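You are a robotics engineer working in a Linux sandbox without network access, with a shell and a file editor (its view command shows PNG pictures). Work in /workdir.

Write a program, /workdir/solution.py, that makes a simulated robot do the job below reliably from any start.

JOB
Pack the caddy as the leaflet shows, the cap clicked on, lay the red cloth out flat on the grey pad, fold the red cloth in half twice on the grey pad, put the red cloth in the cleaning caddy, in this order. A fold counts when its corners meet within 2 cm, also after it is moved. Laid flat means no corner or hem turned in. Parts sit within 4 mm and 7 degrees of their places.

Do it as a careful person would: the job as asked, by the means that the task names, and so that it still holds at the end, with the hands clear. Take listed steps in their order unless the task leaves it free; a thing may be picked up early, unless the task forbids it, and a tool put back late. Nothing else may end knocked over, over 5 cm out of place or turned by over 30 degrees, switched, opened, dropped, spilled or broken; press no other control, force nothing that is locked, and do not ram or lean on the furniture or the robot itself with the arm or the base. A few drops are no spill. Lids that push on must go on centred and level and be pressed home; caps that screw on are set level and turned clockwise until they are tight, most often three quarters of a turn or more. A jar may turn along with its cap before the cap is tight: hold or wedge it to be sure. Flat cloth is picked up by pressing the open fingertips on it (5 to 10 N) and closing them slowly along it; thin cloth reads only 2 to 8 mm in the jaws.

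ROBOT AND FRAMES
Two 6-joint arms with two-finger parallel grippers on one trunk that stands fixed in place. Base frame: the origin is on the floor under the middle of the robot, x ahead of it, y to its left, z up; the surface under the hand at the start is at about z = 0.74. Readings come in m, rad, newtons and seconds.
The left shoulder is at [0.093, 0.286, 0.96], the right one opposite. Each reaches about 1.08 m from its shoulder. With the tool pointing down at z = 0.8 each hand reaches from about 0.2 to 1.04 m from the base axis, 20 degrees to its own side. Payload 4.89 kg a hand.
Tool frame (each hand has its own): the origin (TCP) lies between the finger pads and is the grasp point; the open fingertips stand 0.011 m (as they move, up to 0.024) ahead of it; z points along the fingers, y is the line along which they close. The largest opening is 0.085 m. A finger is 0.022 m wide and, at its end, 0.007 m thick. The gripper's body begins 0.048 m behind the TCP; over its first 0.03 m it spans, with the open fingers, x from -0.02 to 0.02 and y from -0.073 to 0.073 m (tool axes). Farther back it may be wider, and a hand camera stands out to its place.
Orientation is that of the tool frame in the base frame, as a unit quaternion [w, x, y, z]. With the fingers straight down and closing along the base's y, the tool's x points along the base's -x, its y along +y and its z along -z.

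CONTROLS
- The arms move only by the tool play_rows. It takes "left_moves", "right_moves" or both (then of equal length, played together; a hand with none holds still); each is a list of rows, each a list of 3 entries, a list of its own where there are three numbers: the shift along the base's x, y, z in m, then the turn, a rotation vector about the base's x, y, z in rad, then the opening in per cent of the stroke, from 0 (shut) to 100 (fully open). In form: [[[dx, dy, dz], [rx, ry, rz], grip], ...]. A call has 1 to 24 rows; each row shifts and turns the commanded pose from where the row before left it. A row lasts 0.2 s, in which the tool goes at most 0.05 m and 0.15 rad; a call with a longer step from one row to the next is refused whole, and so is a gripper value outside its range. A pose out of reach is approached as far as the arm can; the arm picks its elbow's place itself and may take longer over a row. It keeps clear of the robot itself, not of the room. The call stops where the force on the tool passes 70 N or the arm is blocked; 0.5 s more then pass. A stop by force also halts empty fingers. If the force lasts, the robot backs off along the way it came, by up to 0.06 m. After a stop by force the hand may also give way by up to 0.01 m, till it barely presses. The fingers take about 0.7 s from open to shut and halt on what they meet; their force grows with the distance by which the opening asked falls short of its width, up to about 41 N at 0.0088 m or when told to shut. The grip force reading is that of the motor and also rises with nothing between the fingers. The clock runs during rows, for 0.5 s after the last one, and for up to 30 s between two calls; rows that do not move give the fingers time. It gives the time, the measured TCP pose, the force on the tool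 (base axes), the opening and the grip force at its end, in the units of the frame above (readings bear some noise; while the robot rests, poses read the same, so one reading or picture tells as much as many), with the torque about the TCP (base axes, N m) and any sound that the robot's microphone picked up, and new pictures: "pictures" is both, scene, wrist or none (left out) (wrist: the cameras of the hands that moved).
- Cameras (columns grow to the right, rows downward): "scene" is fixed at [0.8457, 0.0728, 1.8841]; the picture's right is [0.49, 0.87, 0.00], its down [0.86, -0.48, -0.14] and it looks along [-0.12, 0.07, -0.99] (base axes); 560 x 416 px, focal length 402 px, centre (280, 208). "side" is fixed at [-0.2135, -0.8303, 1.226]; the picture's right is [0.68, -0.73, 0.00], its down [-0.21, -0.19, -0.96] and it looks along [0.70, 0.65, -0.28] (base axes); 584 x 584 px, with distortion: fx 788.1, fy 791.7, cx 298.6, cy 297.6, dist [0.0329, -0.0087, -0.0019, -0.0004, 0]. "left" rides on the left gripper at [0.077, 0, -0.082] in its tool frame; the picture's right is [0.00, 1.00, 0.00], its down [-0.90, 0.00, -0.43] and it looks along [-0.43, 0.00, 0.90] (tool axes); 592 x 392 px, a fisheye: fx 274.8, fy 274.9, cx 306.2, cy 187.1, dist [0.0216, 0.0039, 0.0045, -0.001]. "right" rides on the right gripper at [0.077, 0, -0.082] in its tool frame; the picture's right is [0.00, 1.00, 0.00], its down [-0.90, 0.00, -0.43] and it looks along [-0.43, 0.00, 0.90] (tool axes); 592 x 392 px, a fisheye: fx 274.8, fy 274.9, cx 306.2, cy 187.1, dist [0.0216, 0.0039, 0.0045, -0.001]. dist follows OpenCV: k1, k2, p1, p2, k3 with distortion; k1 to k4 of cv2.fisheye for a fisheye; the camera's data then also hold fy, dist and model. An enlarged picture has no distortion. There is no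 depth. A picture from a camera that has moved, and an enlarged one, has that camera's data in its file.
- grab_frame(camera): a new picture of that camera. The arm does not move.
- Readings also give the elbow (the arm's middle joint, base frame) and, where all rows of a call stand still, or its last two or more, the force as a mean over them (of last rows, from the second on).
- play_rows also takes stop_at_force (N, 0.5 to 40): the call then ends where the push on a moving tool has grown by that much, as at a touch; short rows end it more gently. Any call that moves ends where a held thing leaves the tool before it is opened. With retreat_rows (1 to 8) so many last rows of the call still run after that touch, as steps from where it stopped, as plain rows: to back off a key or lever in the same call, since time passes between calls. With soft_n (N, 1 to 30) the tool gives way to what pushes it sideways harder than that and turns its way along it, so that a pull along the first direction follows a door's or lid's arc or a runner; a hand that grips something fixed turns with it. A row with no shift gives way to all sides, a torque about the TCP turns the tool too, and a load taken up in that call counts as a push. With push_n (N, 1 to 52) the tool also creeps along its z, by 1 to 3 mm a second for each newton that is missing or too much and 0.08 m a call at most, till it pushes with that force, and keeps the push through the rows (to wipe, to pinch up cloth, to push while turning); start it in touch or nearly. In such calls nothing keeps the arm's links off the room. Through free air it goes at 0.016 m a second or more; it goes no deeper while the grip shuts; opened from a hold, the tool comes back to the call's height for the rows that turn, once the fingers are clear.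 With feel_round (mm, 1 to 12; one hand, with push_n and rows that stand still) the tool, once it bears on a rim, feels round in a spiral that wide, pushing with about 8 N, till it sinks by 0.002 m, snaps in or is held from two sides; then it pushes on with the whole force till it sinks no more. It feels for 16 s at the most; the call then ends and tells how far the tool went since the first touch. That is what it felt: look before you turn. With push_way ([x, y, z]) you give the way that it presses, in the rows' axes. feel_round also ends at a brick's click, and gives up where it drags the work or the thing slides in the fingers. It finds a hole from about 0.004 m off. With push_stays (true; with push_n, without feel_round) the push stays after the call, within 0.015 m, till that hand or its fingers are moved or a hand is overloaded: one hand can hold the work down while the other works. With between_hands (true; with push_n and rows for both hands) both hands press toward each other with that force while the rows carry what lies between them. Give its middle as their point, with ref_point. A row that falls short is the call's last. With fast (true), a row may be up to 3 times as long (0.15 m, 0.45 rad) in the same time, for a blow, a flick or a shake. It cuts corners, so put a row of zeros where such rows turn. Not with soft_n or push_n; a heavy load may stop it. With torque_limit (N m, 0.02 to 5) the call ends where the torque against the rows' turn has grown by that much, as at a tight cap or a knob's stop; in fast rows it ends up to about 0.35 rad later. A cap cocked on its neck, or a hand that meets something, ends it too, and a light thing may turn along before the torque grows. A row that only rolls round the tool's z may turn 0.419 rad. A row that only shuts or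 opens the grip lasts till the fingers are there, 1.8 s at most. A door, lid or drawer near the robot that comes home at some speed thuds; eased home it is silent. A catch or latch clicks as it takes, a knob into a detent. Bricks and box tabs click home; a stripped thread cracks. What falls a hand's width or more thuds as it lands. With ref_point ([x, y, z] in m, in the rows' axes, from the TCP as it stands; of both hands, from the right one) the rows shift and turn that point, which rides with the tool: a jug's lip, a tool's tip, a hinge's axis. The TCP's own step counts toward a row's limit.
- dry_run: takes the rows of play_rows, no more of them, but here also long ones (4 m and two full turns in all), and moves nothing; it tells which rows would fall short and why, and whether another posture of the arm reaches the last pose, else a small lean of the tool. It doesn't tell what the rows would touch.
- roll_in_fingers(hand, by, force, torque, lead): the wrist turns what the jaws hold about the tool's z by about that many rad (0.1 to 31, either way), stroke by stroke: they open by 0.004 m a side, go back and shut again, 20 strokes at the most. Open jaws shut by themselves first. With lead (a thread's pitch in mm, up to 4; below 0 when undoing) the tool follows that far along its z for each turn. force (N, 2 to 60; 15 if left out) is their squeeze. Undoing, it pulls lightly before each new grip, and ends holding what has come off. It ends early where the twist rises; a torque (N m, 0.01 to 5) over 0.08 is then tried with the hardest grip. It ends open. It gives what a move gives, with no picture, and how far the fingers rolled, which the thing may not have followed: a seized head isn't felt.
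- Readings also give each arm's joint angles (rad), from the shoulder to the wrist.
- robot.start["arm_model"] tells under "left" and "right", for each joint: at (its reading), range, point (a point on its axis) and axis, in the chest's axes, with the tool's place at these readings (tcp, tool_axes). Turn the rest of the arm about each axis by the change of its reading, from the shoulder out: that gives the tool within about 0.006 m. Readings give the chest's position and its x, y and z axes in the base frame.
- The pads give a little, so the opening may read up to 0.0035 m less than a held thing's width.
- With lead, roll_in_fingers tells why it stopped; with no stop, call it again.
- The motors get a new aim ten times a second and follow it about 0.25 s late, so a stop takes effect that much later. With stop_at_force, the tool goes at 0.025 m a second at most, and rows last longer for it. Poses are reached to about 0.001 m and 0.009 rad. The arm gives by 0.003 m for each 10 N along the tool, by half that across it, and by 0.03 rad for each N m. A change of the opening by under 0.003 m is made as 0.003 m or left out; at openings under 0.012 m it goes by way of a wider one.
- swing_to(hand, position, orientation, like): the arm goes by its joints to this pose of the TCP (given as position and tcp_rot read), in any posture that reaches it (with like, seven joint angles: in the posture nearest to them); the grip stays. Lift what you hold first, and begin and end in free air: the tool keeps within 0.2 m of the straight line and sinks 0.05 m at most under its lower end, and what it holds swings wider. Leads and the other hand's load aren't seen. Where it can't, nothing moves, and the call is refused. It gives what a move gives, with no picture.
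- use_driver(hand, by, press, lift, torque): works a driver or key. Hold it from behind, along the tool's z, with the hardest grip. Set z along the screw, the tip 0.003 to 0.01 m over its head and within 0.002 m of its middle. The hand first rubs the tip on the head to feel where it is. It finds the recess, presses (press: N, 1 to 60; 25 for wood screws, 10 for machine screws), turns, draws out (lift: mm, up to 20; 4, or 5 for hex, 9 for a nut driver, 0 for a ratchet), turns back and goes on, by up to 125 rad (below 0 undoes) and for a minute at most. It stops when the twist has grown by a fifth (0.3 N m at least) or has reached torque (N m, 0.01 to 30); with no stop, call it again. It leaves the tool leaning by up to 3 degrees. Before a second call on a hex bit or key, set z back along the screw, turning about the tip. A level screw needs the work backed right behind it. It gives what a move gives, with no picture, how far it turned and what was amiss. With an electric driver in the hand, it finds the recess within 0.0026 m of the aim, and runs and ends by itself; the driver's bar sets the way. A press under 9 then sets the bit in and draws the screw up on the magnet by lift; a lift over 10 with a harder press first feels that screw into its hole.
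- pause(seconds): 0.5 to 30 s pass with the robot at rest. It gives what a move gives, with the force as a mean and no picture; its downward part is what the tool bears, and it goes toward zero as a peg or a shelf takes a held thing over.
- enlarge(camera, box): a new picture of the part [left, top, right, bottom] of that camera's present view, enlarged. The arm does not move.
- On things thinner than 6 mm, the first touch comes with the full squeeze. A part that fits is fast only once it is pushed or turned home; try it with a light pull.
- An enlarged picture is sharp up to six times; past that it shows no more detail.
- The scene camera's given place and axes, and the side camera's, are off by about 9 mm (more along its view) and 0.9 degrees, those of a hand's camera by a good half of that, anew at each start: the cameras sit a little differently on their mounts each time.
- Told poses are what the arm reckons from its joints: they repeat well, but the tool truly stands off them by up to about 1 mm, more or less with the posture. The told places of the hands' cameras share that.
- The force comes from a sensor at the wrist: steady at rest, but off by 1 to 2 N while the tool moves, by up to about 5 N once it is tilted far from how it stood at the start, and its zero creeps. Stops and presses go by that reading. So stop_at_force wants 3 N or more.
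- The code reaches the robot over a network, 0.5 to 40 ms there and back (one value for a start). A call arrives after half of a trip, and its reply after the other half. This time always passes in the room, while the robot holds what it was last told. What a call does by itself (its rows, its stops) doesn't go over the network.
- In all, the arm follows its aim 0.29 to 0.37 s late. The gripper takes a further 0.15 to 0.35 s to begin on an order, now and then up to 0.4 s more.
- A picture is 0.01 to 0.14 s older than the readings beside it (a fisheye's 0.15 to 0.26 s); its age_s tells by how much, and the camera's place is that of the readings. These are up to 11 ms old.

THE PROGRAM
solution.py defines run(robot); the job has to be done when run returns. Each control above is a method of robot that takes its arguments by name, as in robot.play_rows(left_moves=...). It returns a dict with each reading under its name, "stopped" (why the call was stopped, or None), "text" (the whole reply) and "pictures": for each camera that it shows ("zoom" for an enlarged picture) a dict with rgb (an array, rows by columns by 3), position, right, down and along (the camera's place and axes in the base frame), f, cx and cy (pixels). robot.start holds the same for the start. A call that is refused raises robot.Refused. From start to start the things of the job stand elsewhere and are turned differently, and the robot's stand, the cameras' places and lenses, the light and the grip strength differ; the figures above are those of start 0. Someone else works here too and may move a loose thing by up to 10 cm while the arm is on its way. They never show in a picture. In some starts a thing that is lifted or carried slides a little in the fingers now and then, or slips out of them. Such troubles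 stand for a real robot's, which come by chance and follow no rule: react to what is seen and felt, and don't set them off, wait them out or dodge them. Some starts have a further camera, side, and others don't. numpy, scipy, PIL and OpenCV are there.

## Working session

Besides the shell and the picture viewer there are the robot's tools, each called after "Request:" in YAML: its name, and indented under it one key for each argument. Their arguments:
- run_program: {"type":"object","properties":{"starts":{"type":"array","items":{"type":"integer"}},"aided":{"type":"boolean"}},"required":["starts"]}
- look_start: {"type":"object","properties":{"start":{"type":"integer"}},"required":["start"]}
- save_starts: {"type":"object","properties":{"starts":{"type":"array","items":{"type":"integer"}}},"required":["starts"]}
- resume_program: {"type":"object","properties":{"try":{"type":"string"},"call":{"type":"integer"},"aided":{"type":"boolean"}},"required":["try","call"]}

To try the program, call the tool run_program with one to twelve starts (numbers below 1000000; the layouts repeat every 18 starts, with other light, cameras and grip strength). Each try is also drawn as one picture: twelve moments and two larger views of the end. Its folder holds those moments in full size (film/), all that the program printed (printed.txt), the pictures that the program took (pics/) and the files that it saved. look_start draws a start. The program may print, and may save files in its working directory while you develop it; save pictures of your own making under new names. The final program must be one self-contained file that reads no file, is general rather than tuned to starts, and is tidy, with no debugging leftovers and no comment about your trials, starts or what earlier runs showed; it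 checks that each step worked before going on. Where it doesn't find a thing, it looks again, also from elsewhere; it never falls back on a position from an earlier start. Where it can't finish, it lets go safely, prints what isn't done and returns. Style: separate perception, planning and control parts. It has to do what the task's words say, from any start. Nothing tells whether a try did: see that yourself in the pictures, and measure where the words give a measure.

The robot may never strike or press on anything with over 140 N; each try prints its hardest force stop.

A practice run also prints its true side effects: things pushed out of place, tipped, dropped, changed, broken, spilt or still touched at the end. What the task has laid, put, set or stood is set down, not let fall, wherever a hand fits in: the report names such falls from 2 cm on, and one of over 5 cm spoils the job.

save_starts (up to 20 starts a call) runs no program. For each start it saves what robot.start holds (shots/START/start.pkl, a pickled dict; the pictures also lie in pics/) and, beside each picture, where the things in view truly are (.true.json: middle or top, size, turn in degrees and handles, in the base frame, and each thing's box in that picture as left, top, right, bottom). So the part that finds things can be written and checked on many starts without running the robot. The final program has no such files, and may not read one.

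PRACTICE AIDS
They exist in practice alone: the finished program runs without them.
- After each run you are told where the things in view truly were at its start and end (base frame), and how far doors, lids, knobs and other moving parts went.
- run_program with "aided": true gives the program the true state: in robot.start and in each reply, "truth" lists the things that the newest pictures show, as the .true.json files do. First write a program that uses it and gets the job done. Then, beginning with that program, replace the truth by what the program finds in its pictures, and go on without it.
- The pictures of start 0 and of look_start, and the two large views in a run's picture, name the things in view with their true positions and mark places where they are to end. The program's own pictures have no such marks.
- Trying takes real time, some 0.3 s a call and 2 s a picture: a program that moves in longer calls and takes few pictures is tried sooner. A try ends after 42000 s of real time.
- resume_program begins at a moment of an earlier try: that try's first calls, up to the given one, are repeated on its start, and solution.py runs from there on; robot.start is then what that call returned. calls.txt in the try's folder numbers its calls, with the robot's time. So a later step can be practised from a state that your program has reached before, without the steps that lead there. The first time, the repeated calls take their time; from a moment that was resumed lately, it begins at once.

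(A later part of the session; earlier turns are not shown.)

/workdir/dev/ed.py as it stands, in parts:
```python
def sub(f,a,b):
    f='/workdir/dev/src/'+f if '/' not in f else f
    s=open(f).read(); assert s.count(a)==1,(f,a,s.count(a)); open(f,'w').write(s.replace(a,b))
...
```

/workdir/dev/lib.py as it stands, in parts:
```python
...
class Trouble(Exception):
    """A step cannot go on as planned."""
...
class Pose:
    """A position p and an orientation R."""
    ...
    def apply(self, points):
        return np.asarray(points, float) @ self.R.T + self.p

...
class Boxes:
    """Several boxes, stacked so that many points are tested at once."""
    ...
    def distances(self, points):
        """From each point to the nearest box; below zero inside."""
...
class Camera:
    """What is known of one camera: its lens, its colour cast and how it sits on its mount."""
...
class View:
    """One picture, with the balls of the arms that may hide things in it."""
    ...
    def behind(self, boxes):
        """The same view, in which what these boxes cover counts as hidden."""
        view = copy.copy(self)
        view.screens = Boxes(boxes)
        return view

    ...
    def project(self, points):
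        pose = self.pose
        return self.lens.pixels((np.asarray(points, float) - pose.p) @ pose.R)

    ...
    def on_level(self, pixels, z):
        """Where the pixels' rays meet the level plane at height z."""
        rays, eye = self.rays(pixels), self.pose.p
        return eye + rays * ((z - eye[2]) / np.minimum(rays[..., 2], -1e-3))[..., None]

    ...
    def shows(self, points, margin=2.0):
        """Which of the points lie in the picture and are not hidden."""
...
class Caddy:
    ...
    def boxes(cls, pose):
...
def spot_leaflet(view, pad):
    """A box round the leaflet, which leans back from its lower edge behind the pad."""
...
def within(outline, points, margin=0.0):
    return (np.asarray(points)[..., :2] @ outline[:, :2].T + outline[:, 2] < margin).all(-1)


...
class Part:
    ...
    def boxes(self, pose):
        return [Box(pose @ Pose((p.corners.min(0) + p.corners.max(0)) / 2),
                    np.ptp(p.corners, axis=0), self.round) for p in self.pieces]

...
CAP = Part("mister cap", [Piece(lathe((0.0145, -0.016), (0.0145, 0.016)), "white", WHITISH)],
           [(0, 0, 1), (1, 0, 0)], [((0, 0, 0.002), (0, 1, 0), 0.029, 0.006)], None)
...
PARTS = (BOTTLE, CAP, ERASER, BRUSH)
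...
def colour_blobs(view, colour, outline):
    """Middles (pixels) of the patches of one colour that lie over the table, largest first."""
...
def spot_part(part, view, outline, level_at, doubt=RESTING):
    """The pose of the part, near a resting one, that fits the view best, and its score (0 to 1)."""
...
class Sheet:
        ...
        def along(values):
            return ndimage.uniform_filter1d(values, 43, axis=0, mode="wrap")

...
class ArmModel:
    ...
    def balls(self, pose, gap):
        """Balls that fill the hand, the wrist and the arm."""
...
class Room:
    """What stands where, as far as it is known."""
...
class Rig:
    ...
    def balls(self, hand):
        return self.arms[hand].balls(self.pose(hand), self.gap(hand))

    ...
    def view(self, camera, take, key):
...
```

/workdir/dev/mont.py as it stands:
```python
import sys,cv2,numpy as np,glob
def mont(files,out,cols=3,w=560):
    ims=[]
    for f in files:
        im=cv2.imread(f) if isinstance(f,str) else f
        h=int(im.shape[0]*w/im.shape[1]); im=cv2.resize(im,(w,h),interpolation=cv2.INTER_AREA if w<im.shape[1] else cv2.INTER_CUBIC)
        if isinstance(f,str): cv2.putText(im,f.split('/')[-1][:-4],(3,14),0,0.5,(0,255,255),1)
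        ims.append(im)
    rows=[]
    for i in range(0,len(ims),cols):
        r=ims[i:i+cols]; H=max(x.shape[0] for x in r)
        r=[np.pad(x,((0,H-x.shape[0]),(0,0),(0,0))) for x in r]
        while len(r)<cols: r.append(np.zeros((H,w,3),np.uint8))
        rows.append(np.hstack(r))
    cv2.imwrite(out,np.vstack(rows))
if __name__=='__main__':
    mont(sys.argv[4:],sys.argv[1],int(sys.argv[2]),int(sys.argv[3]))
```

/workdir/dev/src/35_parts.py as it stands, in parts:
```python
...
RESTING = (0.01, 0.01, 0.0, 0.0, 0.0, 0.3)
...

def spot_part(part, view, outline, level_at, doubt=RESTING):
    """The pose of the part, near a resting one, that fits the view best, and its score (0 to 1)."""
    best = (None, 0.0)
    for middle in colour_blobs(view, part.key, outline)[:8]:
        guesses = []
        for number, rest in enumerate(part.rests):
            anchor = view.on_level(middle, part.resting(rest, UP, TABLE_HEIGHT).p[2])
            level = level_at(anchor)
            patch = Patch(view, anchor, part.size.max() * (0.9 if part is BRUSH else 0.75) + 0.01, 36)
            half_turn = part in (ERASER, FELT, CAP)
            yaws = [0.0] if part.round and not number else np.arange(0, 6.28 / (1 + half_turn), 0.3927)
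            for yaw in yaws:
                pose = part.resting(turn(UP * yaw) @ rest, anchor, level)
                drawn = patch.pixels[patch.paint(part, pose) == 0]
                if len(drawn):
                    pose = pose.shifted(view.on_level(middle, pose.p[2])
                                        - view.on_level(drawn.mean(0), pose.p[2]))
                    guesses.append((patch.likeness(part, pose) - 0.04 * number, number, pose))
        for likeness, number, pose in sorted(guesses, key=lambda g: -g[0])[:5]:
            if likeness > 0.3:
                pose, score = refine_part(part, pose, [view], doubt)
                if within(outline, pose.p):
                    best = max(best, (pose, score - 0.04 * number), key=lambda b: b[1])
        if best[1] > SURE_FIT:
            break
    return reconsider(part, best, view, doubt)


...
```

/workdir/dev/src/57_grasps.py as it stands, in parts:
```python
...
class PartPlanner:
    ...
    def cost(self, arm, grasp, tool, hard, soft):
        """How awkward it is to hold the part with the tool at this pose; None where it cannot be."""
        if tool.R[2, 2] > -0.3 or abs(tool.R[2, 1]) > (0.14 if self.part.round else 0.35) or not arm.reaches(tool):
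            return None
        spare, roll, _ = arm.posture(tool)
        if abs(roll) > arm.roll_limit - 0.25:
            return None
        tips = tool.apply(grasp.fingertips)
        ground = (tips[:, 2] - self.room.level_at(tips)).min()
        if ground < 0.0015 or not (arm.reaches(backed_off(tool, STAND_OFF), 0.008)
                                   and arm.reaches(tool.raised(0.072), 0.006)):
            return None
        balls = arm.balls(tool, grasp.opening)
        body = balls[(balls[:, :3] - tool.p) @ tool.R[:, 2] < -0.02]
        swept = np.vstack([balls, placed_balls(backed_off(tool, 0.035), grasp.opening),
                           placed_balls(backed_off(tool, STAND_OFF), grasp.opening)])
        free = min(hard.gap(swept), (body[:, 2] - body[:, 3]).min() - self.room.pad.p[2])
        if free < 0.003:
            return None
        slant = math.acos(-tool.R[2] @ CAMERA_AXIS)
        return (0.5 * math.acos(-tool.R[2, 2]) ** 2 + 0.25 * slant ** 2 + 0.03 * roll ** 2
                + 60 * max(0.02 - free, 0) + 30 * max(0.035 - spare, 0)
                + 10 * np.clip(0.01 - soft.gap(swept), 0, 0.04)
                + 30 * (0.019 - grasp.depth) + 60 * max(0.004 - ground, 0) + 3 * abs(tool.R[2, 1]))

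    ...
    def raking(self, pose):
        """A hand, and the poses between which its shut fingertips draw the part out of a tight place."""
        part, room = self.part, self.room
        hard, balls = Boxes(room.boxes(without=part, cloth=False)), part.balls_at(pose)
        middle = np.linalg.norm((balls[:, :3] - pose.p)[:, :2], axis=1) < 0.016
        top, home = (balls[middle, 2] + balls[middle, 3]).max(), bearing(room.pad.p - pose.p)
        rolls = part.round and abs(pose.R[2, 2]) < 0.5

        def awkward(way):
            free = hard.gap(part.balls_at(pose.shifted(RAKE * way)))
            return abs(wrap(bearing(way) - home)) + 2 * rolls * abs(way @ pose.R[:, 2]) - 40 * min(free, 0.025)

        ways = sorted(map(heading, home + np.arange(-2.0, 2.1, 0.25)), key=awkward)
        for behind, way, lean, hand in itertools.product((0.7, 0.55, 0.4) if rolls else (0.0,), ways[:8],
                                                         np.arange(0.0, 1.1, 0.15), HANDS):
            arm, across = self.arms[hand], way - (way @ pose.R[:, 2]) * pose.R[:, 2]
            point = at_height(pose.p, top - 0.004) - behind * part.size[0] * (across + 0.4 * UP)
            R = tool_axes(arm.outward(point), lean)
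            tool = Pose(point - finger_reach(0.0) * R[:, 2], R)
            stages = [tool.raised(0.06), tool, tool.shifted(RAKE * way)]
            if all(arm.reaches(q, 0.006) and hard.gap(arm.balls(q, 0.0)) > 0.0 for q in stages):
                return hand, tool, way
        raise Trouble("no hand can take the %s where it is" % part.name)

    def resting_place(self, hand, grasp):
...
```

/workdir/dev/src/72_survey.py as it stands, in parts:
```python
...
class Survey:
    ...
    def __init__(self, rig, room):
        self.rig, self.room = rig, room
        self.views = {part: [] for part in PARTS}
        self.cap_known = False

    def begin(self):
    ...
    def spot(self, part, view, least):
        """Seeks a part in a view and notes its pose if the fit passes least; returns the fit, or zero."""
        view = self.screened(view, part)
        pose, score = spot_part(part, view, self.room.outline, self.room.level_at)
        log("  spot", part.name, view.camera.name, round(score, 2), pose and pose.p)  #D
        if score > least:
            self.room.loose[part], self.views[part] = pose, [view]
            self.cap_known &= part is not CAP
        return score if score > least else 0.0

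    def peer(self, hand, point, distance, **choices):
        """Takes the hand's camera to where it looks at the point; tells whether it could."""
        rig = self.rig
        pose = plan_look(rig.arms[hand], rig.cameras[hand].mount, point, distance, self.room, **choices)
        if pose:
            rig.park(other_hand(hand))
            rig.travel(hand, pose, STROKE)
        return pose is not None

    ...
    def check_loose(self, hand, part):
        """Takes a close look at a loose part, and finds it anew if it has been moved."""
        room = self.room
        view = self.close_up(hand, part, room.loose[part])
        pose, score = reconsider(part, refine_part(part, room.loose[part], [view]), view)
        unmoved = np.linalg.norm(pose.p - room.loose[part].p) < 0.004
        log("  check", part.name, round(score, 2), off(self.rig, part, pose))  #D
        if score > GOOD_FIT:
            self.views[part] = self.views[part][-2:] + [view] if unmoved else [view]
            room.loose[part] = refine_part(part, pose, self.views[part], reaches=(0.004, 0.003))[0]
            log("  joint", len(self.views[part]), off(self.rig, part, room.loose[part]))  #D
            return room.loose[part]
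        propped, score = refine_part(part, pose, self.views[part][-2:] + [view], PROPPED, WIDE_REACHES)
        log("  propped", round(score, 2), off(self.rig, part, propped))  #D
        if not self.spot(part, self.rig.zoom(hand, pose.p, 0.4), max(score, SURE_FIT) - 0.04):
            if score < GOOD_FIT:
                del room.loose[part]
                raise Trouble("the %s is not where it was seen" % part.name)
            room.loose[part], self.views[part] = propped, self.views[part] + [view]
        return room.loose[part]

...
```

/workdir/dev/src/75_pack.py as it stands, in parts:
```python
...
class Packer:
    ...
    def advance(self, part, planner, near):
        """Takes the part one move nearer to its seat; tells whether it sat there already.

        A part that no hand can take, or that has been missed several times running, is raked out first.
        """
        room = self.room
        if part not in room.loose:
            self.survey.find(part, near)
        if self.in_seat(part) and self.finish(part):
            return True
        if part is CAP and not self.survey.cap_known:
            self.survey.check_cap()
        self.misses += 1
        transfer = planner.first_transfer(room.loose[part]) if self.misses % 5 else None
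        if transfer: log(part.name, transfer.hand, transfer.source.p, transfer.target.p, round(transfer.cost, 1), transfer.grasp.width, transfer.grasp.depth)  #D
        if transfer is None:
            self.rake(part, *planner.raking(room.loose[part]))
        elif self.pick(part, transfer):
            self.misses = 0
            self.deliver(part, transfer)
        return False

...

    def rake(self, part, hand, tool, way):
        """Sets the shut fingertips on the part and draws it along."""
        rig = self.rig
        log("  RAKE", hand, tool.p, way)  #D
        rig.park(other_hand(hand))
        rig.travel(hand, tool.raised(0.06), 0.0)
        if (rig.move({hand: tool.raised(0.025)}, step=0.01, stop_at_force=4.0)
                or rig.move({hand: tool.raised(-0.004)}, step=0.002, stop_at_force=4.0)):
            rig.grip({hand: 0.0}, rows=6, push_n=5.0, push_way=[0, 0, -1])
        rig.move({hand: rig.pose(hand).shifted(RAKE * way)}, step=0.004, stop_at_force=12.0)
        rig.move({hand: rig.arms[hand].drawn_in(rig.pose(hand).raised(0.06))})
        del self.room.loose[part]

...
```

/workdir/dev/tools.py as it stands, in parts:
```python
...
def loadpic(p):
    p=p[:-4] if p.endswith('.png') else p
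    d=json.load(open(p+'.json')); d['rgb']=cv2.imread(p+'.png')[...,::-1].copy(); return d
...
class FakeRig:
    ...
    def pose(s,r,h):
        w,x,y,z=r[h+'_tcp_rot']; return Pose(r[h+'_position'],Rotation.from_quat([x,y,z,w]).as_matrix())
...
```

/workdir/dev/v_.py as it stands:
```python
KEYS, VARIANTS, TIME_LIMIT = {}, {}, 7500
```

View /workdir/v/a.png

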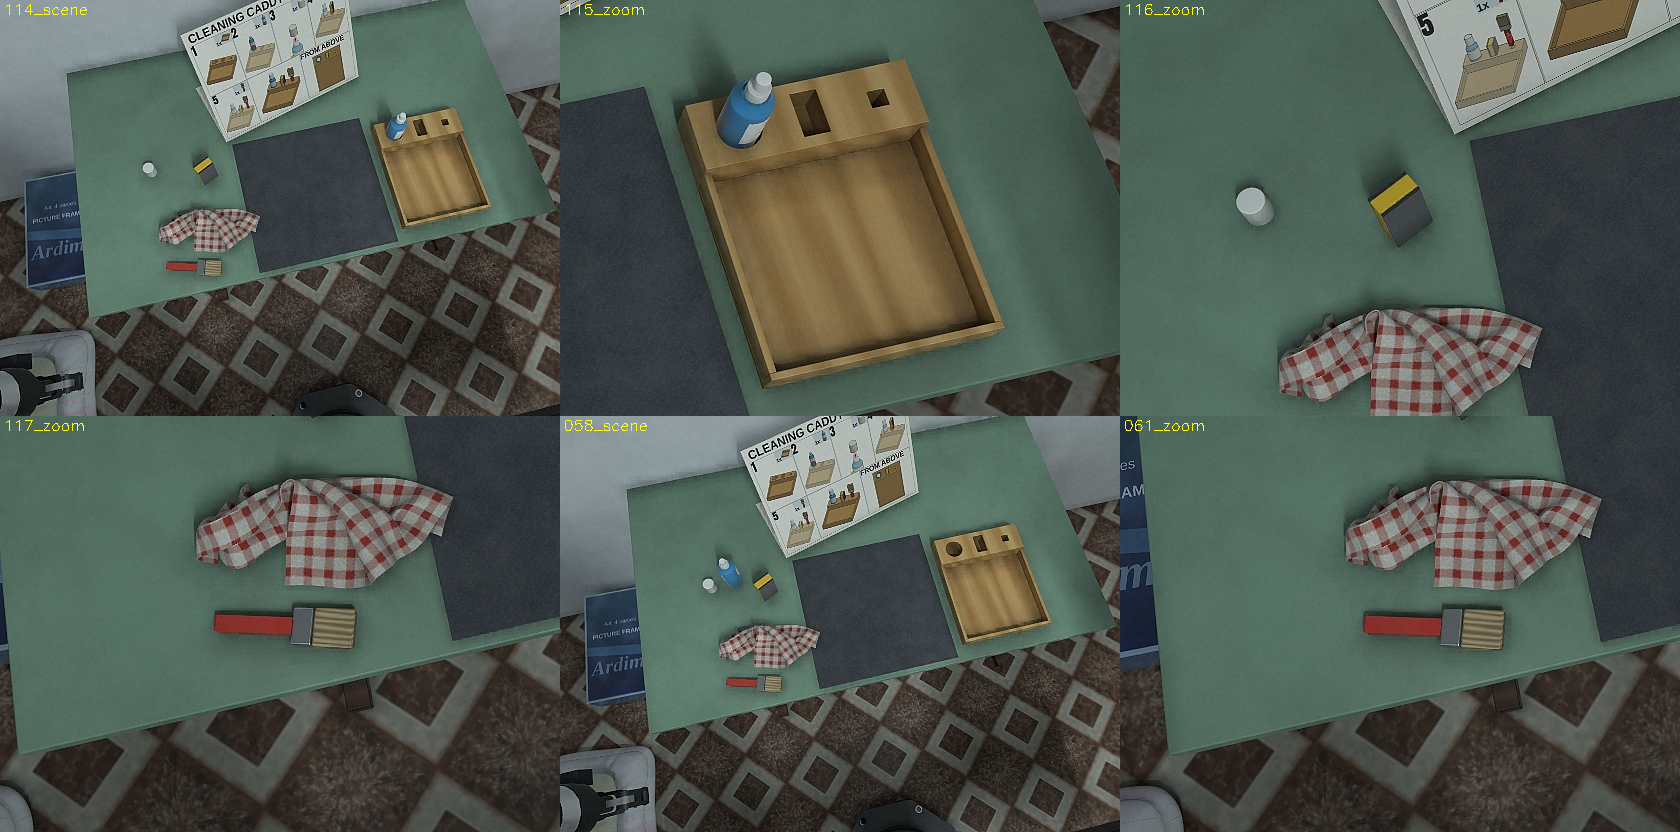

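```bash
cd /workdir/dev; cat tools.py | head -60; sed -n 1,72p src/20_camera.py | grep -n "class\|def "; grep -n "class Box" -A62 src/10_geom.py
```

```text
import sys,pickle,json,glob; sys.path.insert(0,'/workdir/dev')
from lib import *
from mont import mont
np.set_printoptions(precision=4, suppress=True, linewidth=150)
def loadpic(p):
    p=p[:-4] if p.endswith('.png') else p
    d=json.load(open(p+'.json')); d['rgb']=cv2.imread(p+'.png')[...,::-1].copy(); return d
def pic(r): return next(iter(r['pictures'].values()))
def DD(s): return pickle.load(open(f'/workdir/runs/008_start{s}/D.pkl','rb'))
def truth(reading, name, key='centre'):
    for t in reading.get('truth', []):
        if t['name'] == name and key in t: return t
def show(ims,cols=3,w=560,out='/workdir/v/a.png'): mont([np.ascontiguousarray(i[...,::-1]) if i.ndim==3 else cv2.cvtColor(i,cv2.COLOR_GRAY2BGR) for i in ims],out,cols,w)
class FakeRig:
    def __init__(s,start):
        s.arms={h:ArmModel(start['arm_model'][h],np.array(start['chest position'])) for h in HANDS}
        s.cams={n:Camera(n,p,s.pose(start,n) if n in HANDS else None) for n,p in start['pictures'].items()}
    def pose(s,r,h):
        w,x,y,z=r[h+'_tcp_rot']; return Pose(r[h+'_position'],Rotation.from_quat([x,y,z,w]).as_matrix())
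    def view(s,cam,r,gap=0.085):
        p=pic(r) if 'pictures' in r else r
        if cam in HANDS:
            tool=told_pose(p)@s.cams[cam].mount.inverse(); b=hand_balls(gap); b=b[b[:,0]<0.05]
            return View(s.cams[cam],p,np.column_stack([tool.apply(b[:,:3]),b[:,3]+0.002]))
        return View(s.cams[cam],p)
def draw(view,pose,edges,im=None,col=(255,0,255),k=1):
    im=np.clip(view.rgb*1.3,0,255).astype(np.uint8) if im is None else im
    if im.shape[1]==view.rgb.shape[1] and k>1: im=cv2.resize(im,None,fx=k,fy=k,interpolation=cv2.INTER_CUBIC)
    P=pose.apply(edges.points); P=P[view.shows(P)]
    for u in view.project(P): cv2.circle(im,tuple((((u+0.5)*k-0.5)*16).astype(int)),14,col,-1,cv2.LINE_AA,4)
    return im
def calib(s):
    D=DD(s); R=FakeRig(D['start'])
    views=[R.view(h,D[h+k]) for h in HANDS for k in '01234' if h+k in D]
    pad=Pad.spot(R.view('right',D['right3']))
    p,sh=calibrate(pad,views,0.05)
    sc=R.view('scene',D['scene']); aim_camera(sc,Pad.spot(sc).p,p.p)
    p,sh2=calibrate(p,[R.view('scene',D['scene_pad'])],1e-5)
    return D,R,p,sh+sh2,views,pad
8:def colour_gains(rgb):
18:class Lens:
21:    def __init__(self, picture):
28:    def pixels(self, local):
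47:    def rays(self, pixels):
57:def told_pose(picture):
62:class Camera:
65:    def __init__(self, name, picture, tool=None):
76:class Box:
77-    """An obstacle; a round one is a cylinder about its own z."""
78-
79-    def __init__(self, pose, size, is_round=False):
80-        self.pose, self.half, self.round = pose, np.array(size, float) / 2, is_round
81-
82-
83:class Boxes:
84-    """Several boxes, stacked so that many points are tested at once."""
85-
86-    def __init__(self, boxes):
87-        self.p = np.reshape([b.pose.p for b in boxes], (-1, 3))
88-        self.R = np.reshape([b.pose.R for b in boxes], (-1, 3, 3))
89-        self.half = np.reshape([b.half for b in boxes], (-1, 3))
90-        self.round = np.array([b.round for b in boxes], bool)
91-
92-    def local(self, points):
93-        return (np.reshape(points, (1, -1, 3)) - self.p[:, None]) @ self.R
94-
95-    def distances(self, points):
96-        """From each point to the nearest box; below zero inside."""
97-        local = np.abs(self.local(points))
98-        local[self.round, :, 0] = np.linalg.norm(local[self.round, :, :2], axis=-1)
99-        local[self.round, :, 1] = 0.0
100-        beyond = local - self.half[:, None]
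101-        return (np.linalg.norm(np.maximum(beyond, 0), axis=-1)
102-                + np.minimum(beyond.max(-1), 0)).min(0, initial=1.0)
103-
104-    def gap(self, balls):
105-        return float((self.distances(balls[:, :3]) - balls[:, 3]).min())
106-
107-    def hide(self, eye, points):
108-        """Which of the points lie inside a box, or behind one as seen from the eye."""
109-        start = self.local(eye)
110-        way = self.local(points) - start
111-        way[np.abs(way) < 1e-9] = 1e-9
112-        a, b = ((side * self.half[:, None] - start) / way for side in (1, -1))
113-        enters, leaves = np.minimum(a, b).max(-1), np.maximum(a, b).min(-1)
114-        return ((enters < np.minimum(leaves, 1.0)) & (leaves > 0)).any(0)
```

```bash
cd /workdir/dev; cat build.py; cat > rr.py <<'E'
"""offline room from a run folder"""
from tools import *
def load(run, cp, scene):
    d=pickle.load(open(f'/workdir/runs/{run}/cp_{cp}.pkl','rb')); P=lambda n: loadpic(f'/workdir/runs/{run}/pics/{n}')
    cam=Camera('scene',P('000_scene')); p,R,g=d['cams']['scene']; cam.correction=Pose(p,R); cam.gains=g
    room=Room(); room.pad=Pose(*d['pad']); room.outline=d['outline']; room.brink=d['brink']
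    if 'caddy' in d: room.caddy=Pose(*d['caddy'])
    room.packed={p for p in PARTS if p.name in d['packed']}
    V=lambda n: View(cam,P(n))
    room.leaflet=spot_leaflet(V(scene),room.pad)
    return room,V
E
cat > t1.py <<'E'
from rr import *
room,V=load('048_start70','bottle','114_scene')
print(room.leaflet.pose.p, room.leaflet.half)
sc=V('114_scene').behind(room.boxes(cloth=False))
print([sc.on_level(m,room.table+0.02) for m in colour_blobs(sc,'white',room.outline)])
ims=[]
for n in ('115_zoom','116_zoom'):
    v=V(n).behind(room.boxes(CAP,cloth=False))
    print(n,[v.on_level(m,room.table+0.02) for m in colour_blobs(v,'white',room.outline)])
    p,s=spot_part(CAP,v,room.outline,room.level_at); print(p and p.p,s, p and v.project(p.p), p and Boxes([room.leaflet]).distances(p.p))
E
python3 t1.py
```

```text
import glob,sys,os
D=os.path.dirname(os.path.abspath(__file__))
def source(): return "\n\n".join(open(f).read().rstrip()+"\n" for f in sorted(glob.glob(D+'/src/*.py')))
def clean(): return ''.join(l for l in source().splitlines(True) if not l.rstrip().endswith('#D'))
if __name__=='__main__':
    s=source()
    open(D+'/lib.py','w').write(s)
    open(D+'/clean.py','w').write(clean())
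    if sys.argv[1:]==['final']: s=clean(); sys.argv[1:]=[]
    for extra in sys.argv[1:]:
        s+="\n\n"+open(extra).read()
    compile(s,'solution.py','exec')
    open(D+'/../solution.py','w').write(s)
    print(len(s.splitlines()),'lines')
[ 1.1516 -0.0116  0.8502] [0.05   0.2202 0.19  ]
[array([0.9311, 0.3669, 0.7599]), array([ 0.6832, -0.6351,  0.7599]), array([ 0.6143, -0.631 ,  0.7599]), array([0.7247, 0.3311, 0.7599]), array([0.5714, 0.0698, 0.7599]), array([0.7702, 0.228 , 0.7599]), array([0.7007, 0.2093, 0.7599]), array([0.7518, 0.3419, 0.7599]), array([0.7574, 0.3208, 0.7599]), array([0.7509, 0.2149, 0.7599])]
115_zoom [array([ 0.9398, -0.6423,  0.7599])]
None 0.0 None None
116_zoom [array([ 1.0447, -0.0762,  0.7599]), array([0.9296, 0.3659, 0.7599])]
[ 1.0489 -0.082   0.7544] 0.8773745173745173 [538.4236  16.7506] [0.0006]
```

```bash
cd /workdir/dev; python3 - <<'E'
from ed import *
sub('35_parts.py','''def spot_part(part, view, outline, level_at, doubt=RESTING):
    """The pose of the part, near a resting one, that fits the view best, and its score (0 to 1)."""
''','''def spot_part(part, view, outline, level_at, doubt=RESTING, phantoms=()):
    """The pose of the part, near a resting one, that fits the view best, and its score (0 to 1).

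    A pose counts less where it is partly hidden, and at the phantoms: places where it was sought in vain.
    """
''')
sub('35_parts.py','''                if within(outline, pose.p):
                    best = max(best, (pose, score - 0.04 * number), key=lambda b: b[1])
''','''                score -= (0.04 * number + 0.2 * np.mean(~view.shows(pose.apply(part.balls[:, :3])))
                          + 0.12 * any(np.linalg.norm(pose.p - point) < 0.02 for point in phantoms))
                if within(outline, pose.p) and view.screens.distances(pose.p)[0] > 0.002:
                    best = max(best, (pose, score), key=lambda b: b[1])
''')
sub('72_survey.py','''        self.views = {part: [] for part in PARTS}
''','''        self.views = {part: [] for part in PARTS}
        self.phantoms = []
''')
sub('72_survey.py','''spot_part(part, view, self.room.outline, self.room.level_at)''','''spot_part(part, view, self.room.outline, self.room.level_at, phantoms=self.phantoms)''')
sub('72_survey.py','''                del room.loose[part]
                raise Trouble("the %s is not where it was seen" % part.name)
''','''                self.distrust(part)
                raise Trouble("the %s is not where it was seen" % part.name)
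''')
sub('72_survey.py','''    def peer(self, hand''','''    def distrust(self, part):
        """Forgets where a part was seen, and is wary of that place for the next few looks."""
        self.phantoms = self.phantoms[-1:] + [self.room.loose.pop(part).p]

    def peer(self, hand''')
sub('57_grasps.py','''        raise Trouble("no hand can take the %s where it is" % part.name)
''','''        return None
''')
sub('57_grasps.py','''"""A hand, and the poses between which its shut fingertips draw the part out of a tight place."""''','''"""A hand, its pose and the way by which its shut fingertips draw the part out of a tight place, or None."""''')
sub('75_pack.py','''        if transfer is None:
            self.rake(part, *planner.raking(room.loose[part]))
''','''        if transfer is None:
            self.rake(part, planner.raking(room.loose[part]))
''')
sub('75_pack.py','''    def rake(self, part, hand, tool, way):
        """Sets the shut fingertips on the part and draws it along."""
        rig = self.rig
''','''    def rake(self, part, stroke):
        """Sets the shut fingertips on the part and draws it along."""
        if stroke is None:
            self.survey.distrust(part)
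            raise Trouble("no hand can take the %s where it seems to be" % part.name)
        rig, (hand, tool, way) = self.rig, stroke
''')
E
python3 build.py dbg.py v_.py; python3 t1.py; cd ../runs/048_start62; ls *.png | tr '\n' ' '; grep -v "^    t" log.txt | sed -n '/CHECKPOINT flat/,$p' | cut -c1-230
```

```text
3377 lines
[ 1.1516 -0.0116  0.8502] [0.05   0.2202 0.19  ]
[array([0.9311, 0.3669, 0.7599]), array([ 0.6832, -0.6351,  0.7599]), array([ 0.6143, -0.631 ,  0.7599]), array([0.7247, 0.3311, 0.7599]), array([0.5714, 0.0698, 0.7599]), array([0.7702, 0.228 , 0.7599]), array([0.7007, 0.2093, 0.7599]), array([0.7518, 0.3419, 0.7599]), array([0.7574, 0.3208, 0.7599]), array([0.7509, 0.2149, 0.7599])]
115_zoom [array([ 0.9398, -0.6423,  0.7599])]
None 0.0 None None
116_zoom [array([ 1.0447, -0.0762,  0.7599]), array([0.9296, 0.3659, 0.7599])]
[0.932  0.3673 0.7559] 0.9376814424266093 [134.6765 206.4576] [0.2046]
film.png sheet01.png sheet02.png sheet03.png sheet04.png sheet05.png sheet06.png sheet07.png sheet08.png sheet09.png sheet10.png sheet11.png sheet12.png sheet13.png sheet14.png sheet15.png sheet16.png sheet17.png tip11_001_side_down.png tip12_002_l_open.png tip12_003_side_clamp.png tip12_004_side_mid.png tip13_005_side_over.png tip15_006_side_shoved.png tip16_007_r_open.png tip16_008_side_clamp.png tip16_009_side_ferry.png tip16_010_side_down.png tip17_011_side_stowed.png CHECKPOINT flat t 544.0 pics 77 real 1276
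  PLAN cost 0.3 way [ 1.  -0.3  0. ]  l [0.775 0.097 0.746] yaw 1.58 lean 0.00 draw -0 -> [0.772 0.059 0.75 ] swing -0.32 lean 0.00 r [ 0.777 -0.165  0.746] yaw 1.58 lean 0.00 draw 0 -> [ 0.694 -0.191  0.75 ] swing -0.32 lean 0.00
  press left F 7.9 off -1 z 0.7460
  press right F 7.1 off -1 z 0.7462
  PINCHED ['l gap 2.9 gf 6', 'r gap 2.9 gf 6']
  SHOT down 0.5 [[568, -167, 727], [652, 113, 749], [650, 116, 745], [582, -162, 716]] 0.762 ['l gap 2.9 gf 7', 'r gap 2.9 gf 5']
SHEET 12  area 0.474 true 0.51 [[568, -167, 727], [651, 113, 749], [650, 116, 745], [582, -162, 716]] hems ['261/251', '184/163', '148/121', '98/74'] t597 real 1587
  QUAD [[697, -212], [791, 72], [649, 115], [556, -169]] len [299. 149. 299. 147.] blunt [0. 2. 1. 0.] ragged 2
FOLD 1 pairs 01 293 12 5 23 288 30 18 02 295 13 285
CHECKPOINT fold1 t 596.7 pics 78 real 1587
  PINCHED ['l gap 3.2 gf 6']
  SHOT clamp 0.51 [[563, -167, 744], [651, 113, 749], [650, 116, 745], [582, -160, 743]] 0.762 ['l gap 3.2 gf 6', 'r gap 2.9 gf 6']
  SHOT mid 0.29 [[608, -30, 883], [649, 113, 749], [648, 116, 745], [623, -36, 874]] 0.886 ['l gap 3.2 gf 6', 'r gap 2.9 gf 5']
SHEET 13  area 0.343 true 0.29 [[608, -30, 883], [649, 113, 749], [648, 116, 745], [623, -36, 874]] hems ['184/144', '154/124', '146/119'] t621 real 1799
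  QUAD [[736, -136], [789, 79], [646, 114], [594, -84]] len [222. 147. 204. 151.] blunt [0. 1. 1. 0.] ragged 22
  crept [0.6498 0.1141 0.7461] [0.647  0.1134 0.7461] 3.328794401946222
  SHOT over 0.26 [[654, 106, 769], [648, 114, 749], [647, 116, 745], [666, 96, 759]] 0.77 ['l gap 3.2 gf 6', 'r gap 2.9 gf 6']
  caddy fits [np.float64(0.96), np.float64(0.95)]
overview caddy err [ 1.4 -0.9  0.4] yaw 0.3/-90.0 heap (array([0.7026, 0.0281, 0.7701]), array([0.0724, 0.0757, 0.03  ]))
SHEET 14  area 0.254 true 0.26 [[650, 111, 750], [648, 114, 749], [647, 116, 745], [660, 96, 765]] hems ['151/133', '149/132', '148/122', '149/113'] t643 real 1911
  QUAD [[755, -64], [792, 80], [646, 114], [610, -28]] len [149. 150. 146. 149.] blunt [2. 3. 1. 1.] ragged 3
SHEET 15  area 0.254 true 0.26 [[650, 111, 750], [648, 114, 749], [647, 116, 745], [660, 96, 765]] hems ['151/133', '149/132', '148/122', '149/113'] t643 real 1911
  QUAD [[755, -64], [792, 80], [646, 114], [610, -28]] len [149. 150. 146. 149.] blunt [2. 3. 1. 1.] ragged 3
FOLD 2 pairs 01 4 12 5 23 31 30 23 02 8 13 27
CHECKPOINT fold2 t 642.6 pics 83 real 1911
  corners off 0.0012757530009357006
  press left F 3.4 off 74 z 0.7447
  SHOT shoved 0.26 [[572, 105, 734], [570, 106, 731], [575, 108, 723], [576, 90, 756]] 0.759 ['l gap 70.4 gf 1', 'r gap 21.6 gf 0']
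  caddy fits [np.float64(0.97), np.float64(0.96)]
overview caddy err [ 1.4 -0.9  0.2] yaw 0.3/-90.0 heap (array([0.6575, 0.0375, 0.7701]), array([0.07 , 0.055, 0.03 ]))
SHEET 16  area 0.202 true 0.26 [[572, 105, 735], [570, 106, 732], [575, 109, 723], [576, 91, 756]] hems ['148/130', '147/125', '117/85', '118/85'] t663 real 1965
  QUAD [[711, -40], [712, 109], [594, 108], [594, -40]] len [149. 118. 148. 116.] blunt [2. 2. 0. 0.] ragged 3
  jut 0.027523416276904078 skew -0.4039612295303931
  PINCHED ['r gap 4.0 gf 27']
  SHOT clamp 0.26 [[568, 103, 751], [567, 105, 749], [567, 108, 736], [578, 86, 762]] 0.762 ['l gap 70.4 gf 0', 'r gap 4.0 gf 28']
  SHOT ferry 0.07 [[679, -187, 913], [678, -190, 915], [674, -199, 914], [699, -178, 900]] 0.915 ['l gap 70.4 gf 0', 'r gap 4.0 gf 28']
  tracked 0.94 err [ 1.5 -0.5  0.4] yaw 0.2/-90.0
  SHOT down 0.25 [[679, -406, 776], [678, -407, 776], [677, -420, 765], [698, -383, 770]] 0.778 ['l gap 70.4 gf 0', 'r gap 4.3 gf 28']
  caddy fits [np.float64(0.95)]
overview caddy err [ 1.3 -0.7  0.5] yaw 0.3/-90.0 heap (array([ 0.7429, -0.348 ,  0.7701]), array([0.0731, 0.0779, 0.03  ]))
SHEET 17  area 0.255 true 0.26 [[677, -422, 752], [677, -425, 751], [676, -426, 747], [692, -404, 769]] hems ['153/143', '147/118', '142/115', '150/106'] t700 real 2213
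  QUAD [[821, -425], [814, -272], [666, -278], [678, -428]] len [154. 148. 151. 143.] blunt [4. 2. 2. 1.] ragged 4
  SHOT stowed 0.26 [[677, -422, 752], [677, -425, 751], [676, -426, 747], [692, -404, 769]] 0.769 ['l gap 70.4 gf 0', 'r gap 22.3 gf 0']
STOWED pairs 01 3 12 4 23 35 30 29 02 6 13 31
CHECKPOINT stowed t 701.5 pics 91 real 2214
```

```bash
cd /workdir/dev; R=../runs/048_start62; python3 mont.py ../v/a.png 4 420 $R/{sheet11,tip11_001_side_down,sheet12,tip12_002_l_open,tip12_003_side_clamp,tip12_004_side_mid,tip13_005_side_over,sheet15,tip15_006_side_shoved,tip16_007_r_open,tip17_011_side_stowed,sheet17}.png
```

```text
(no output)
```

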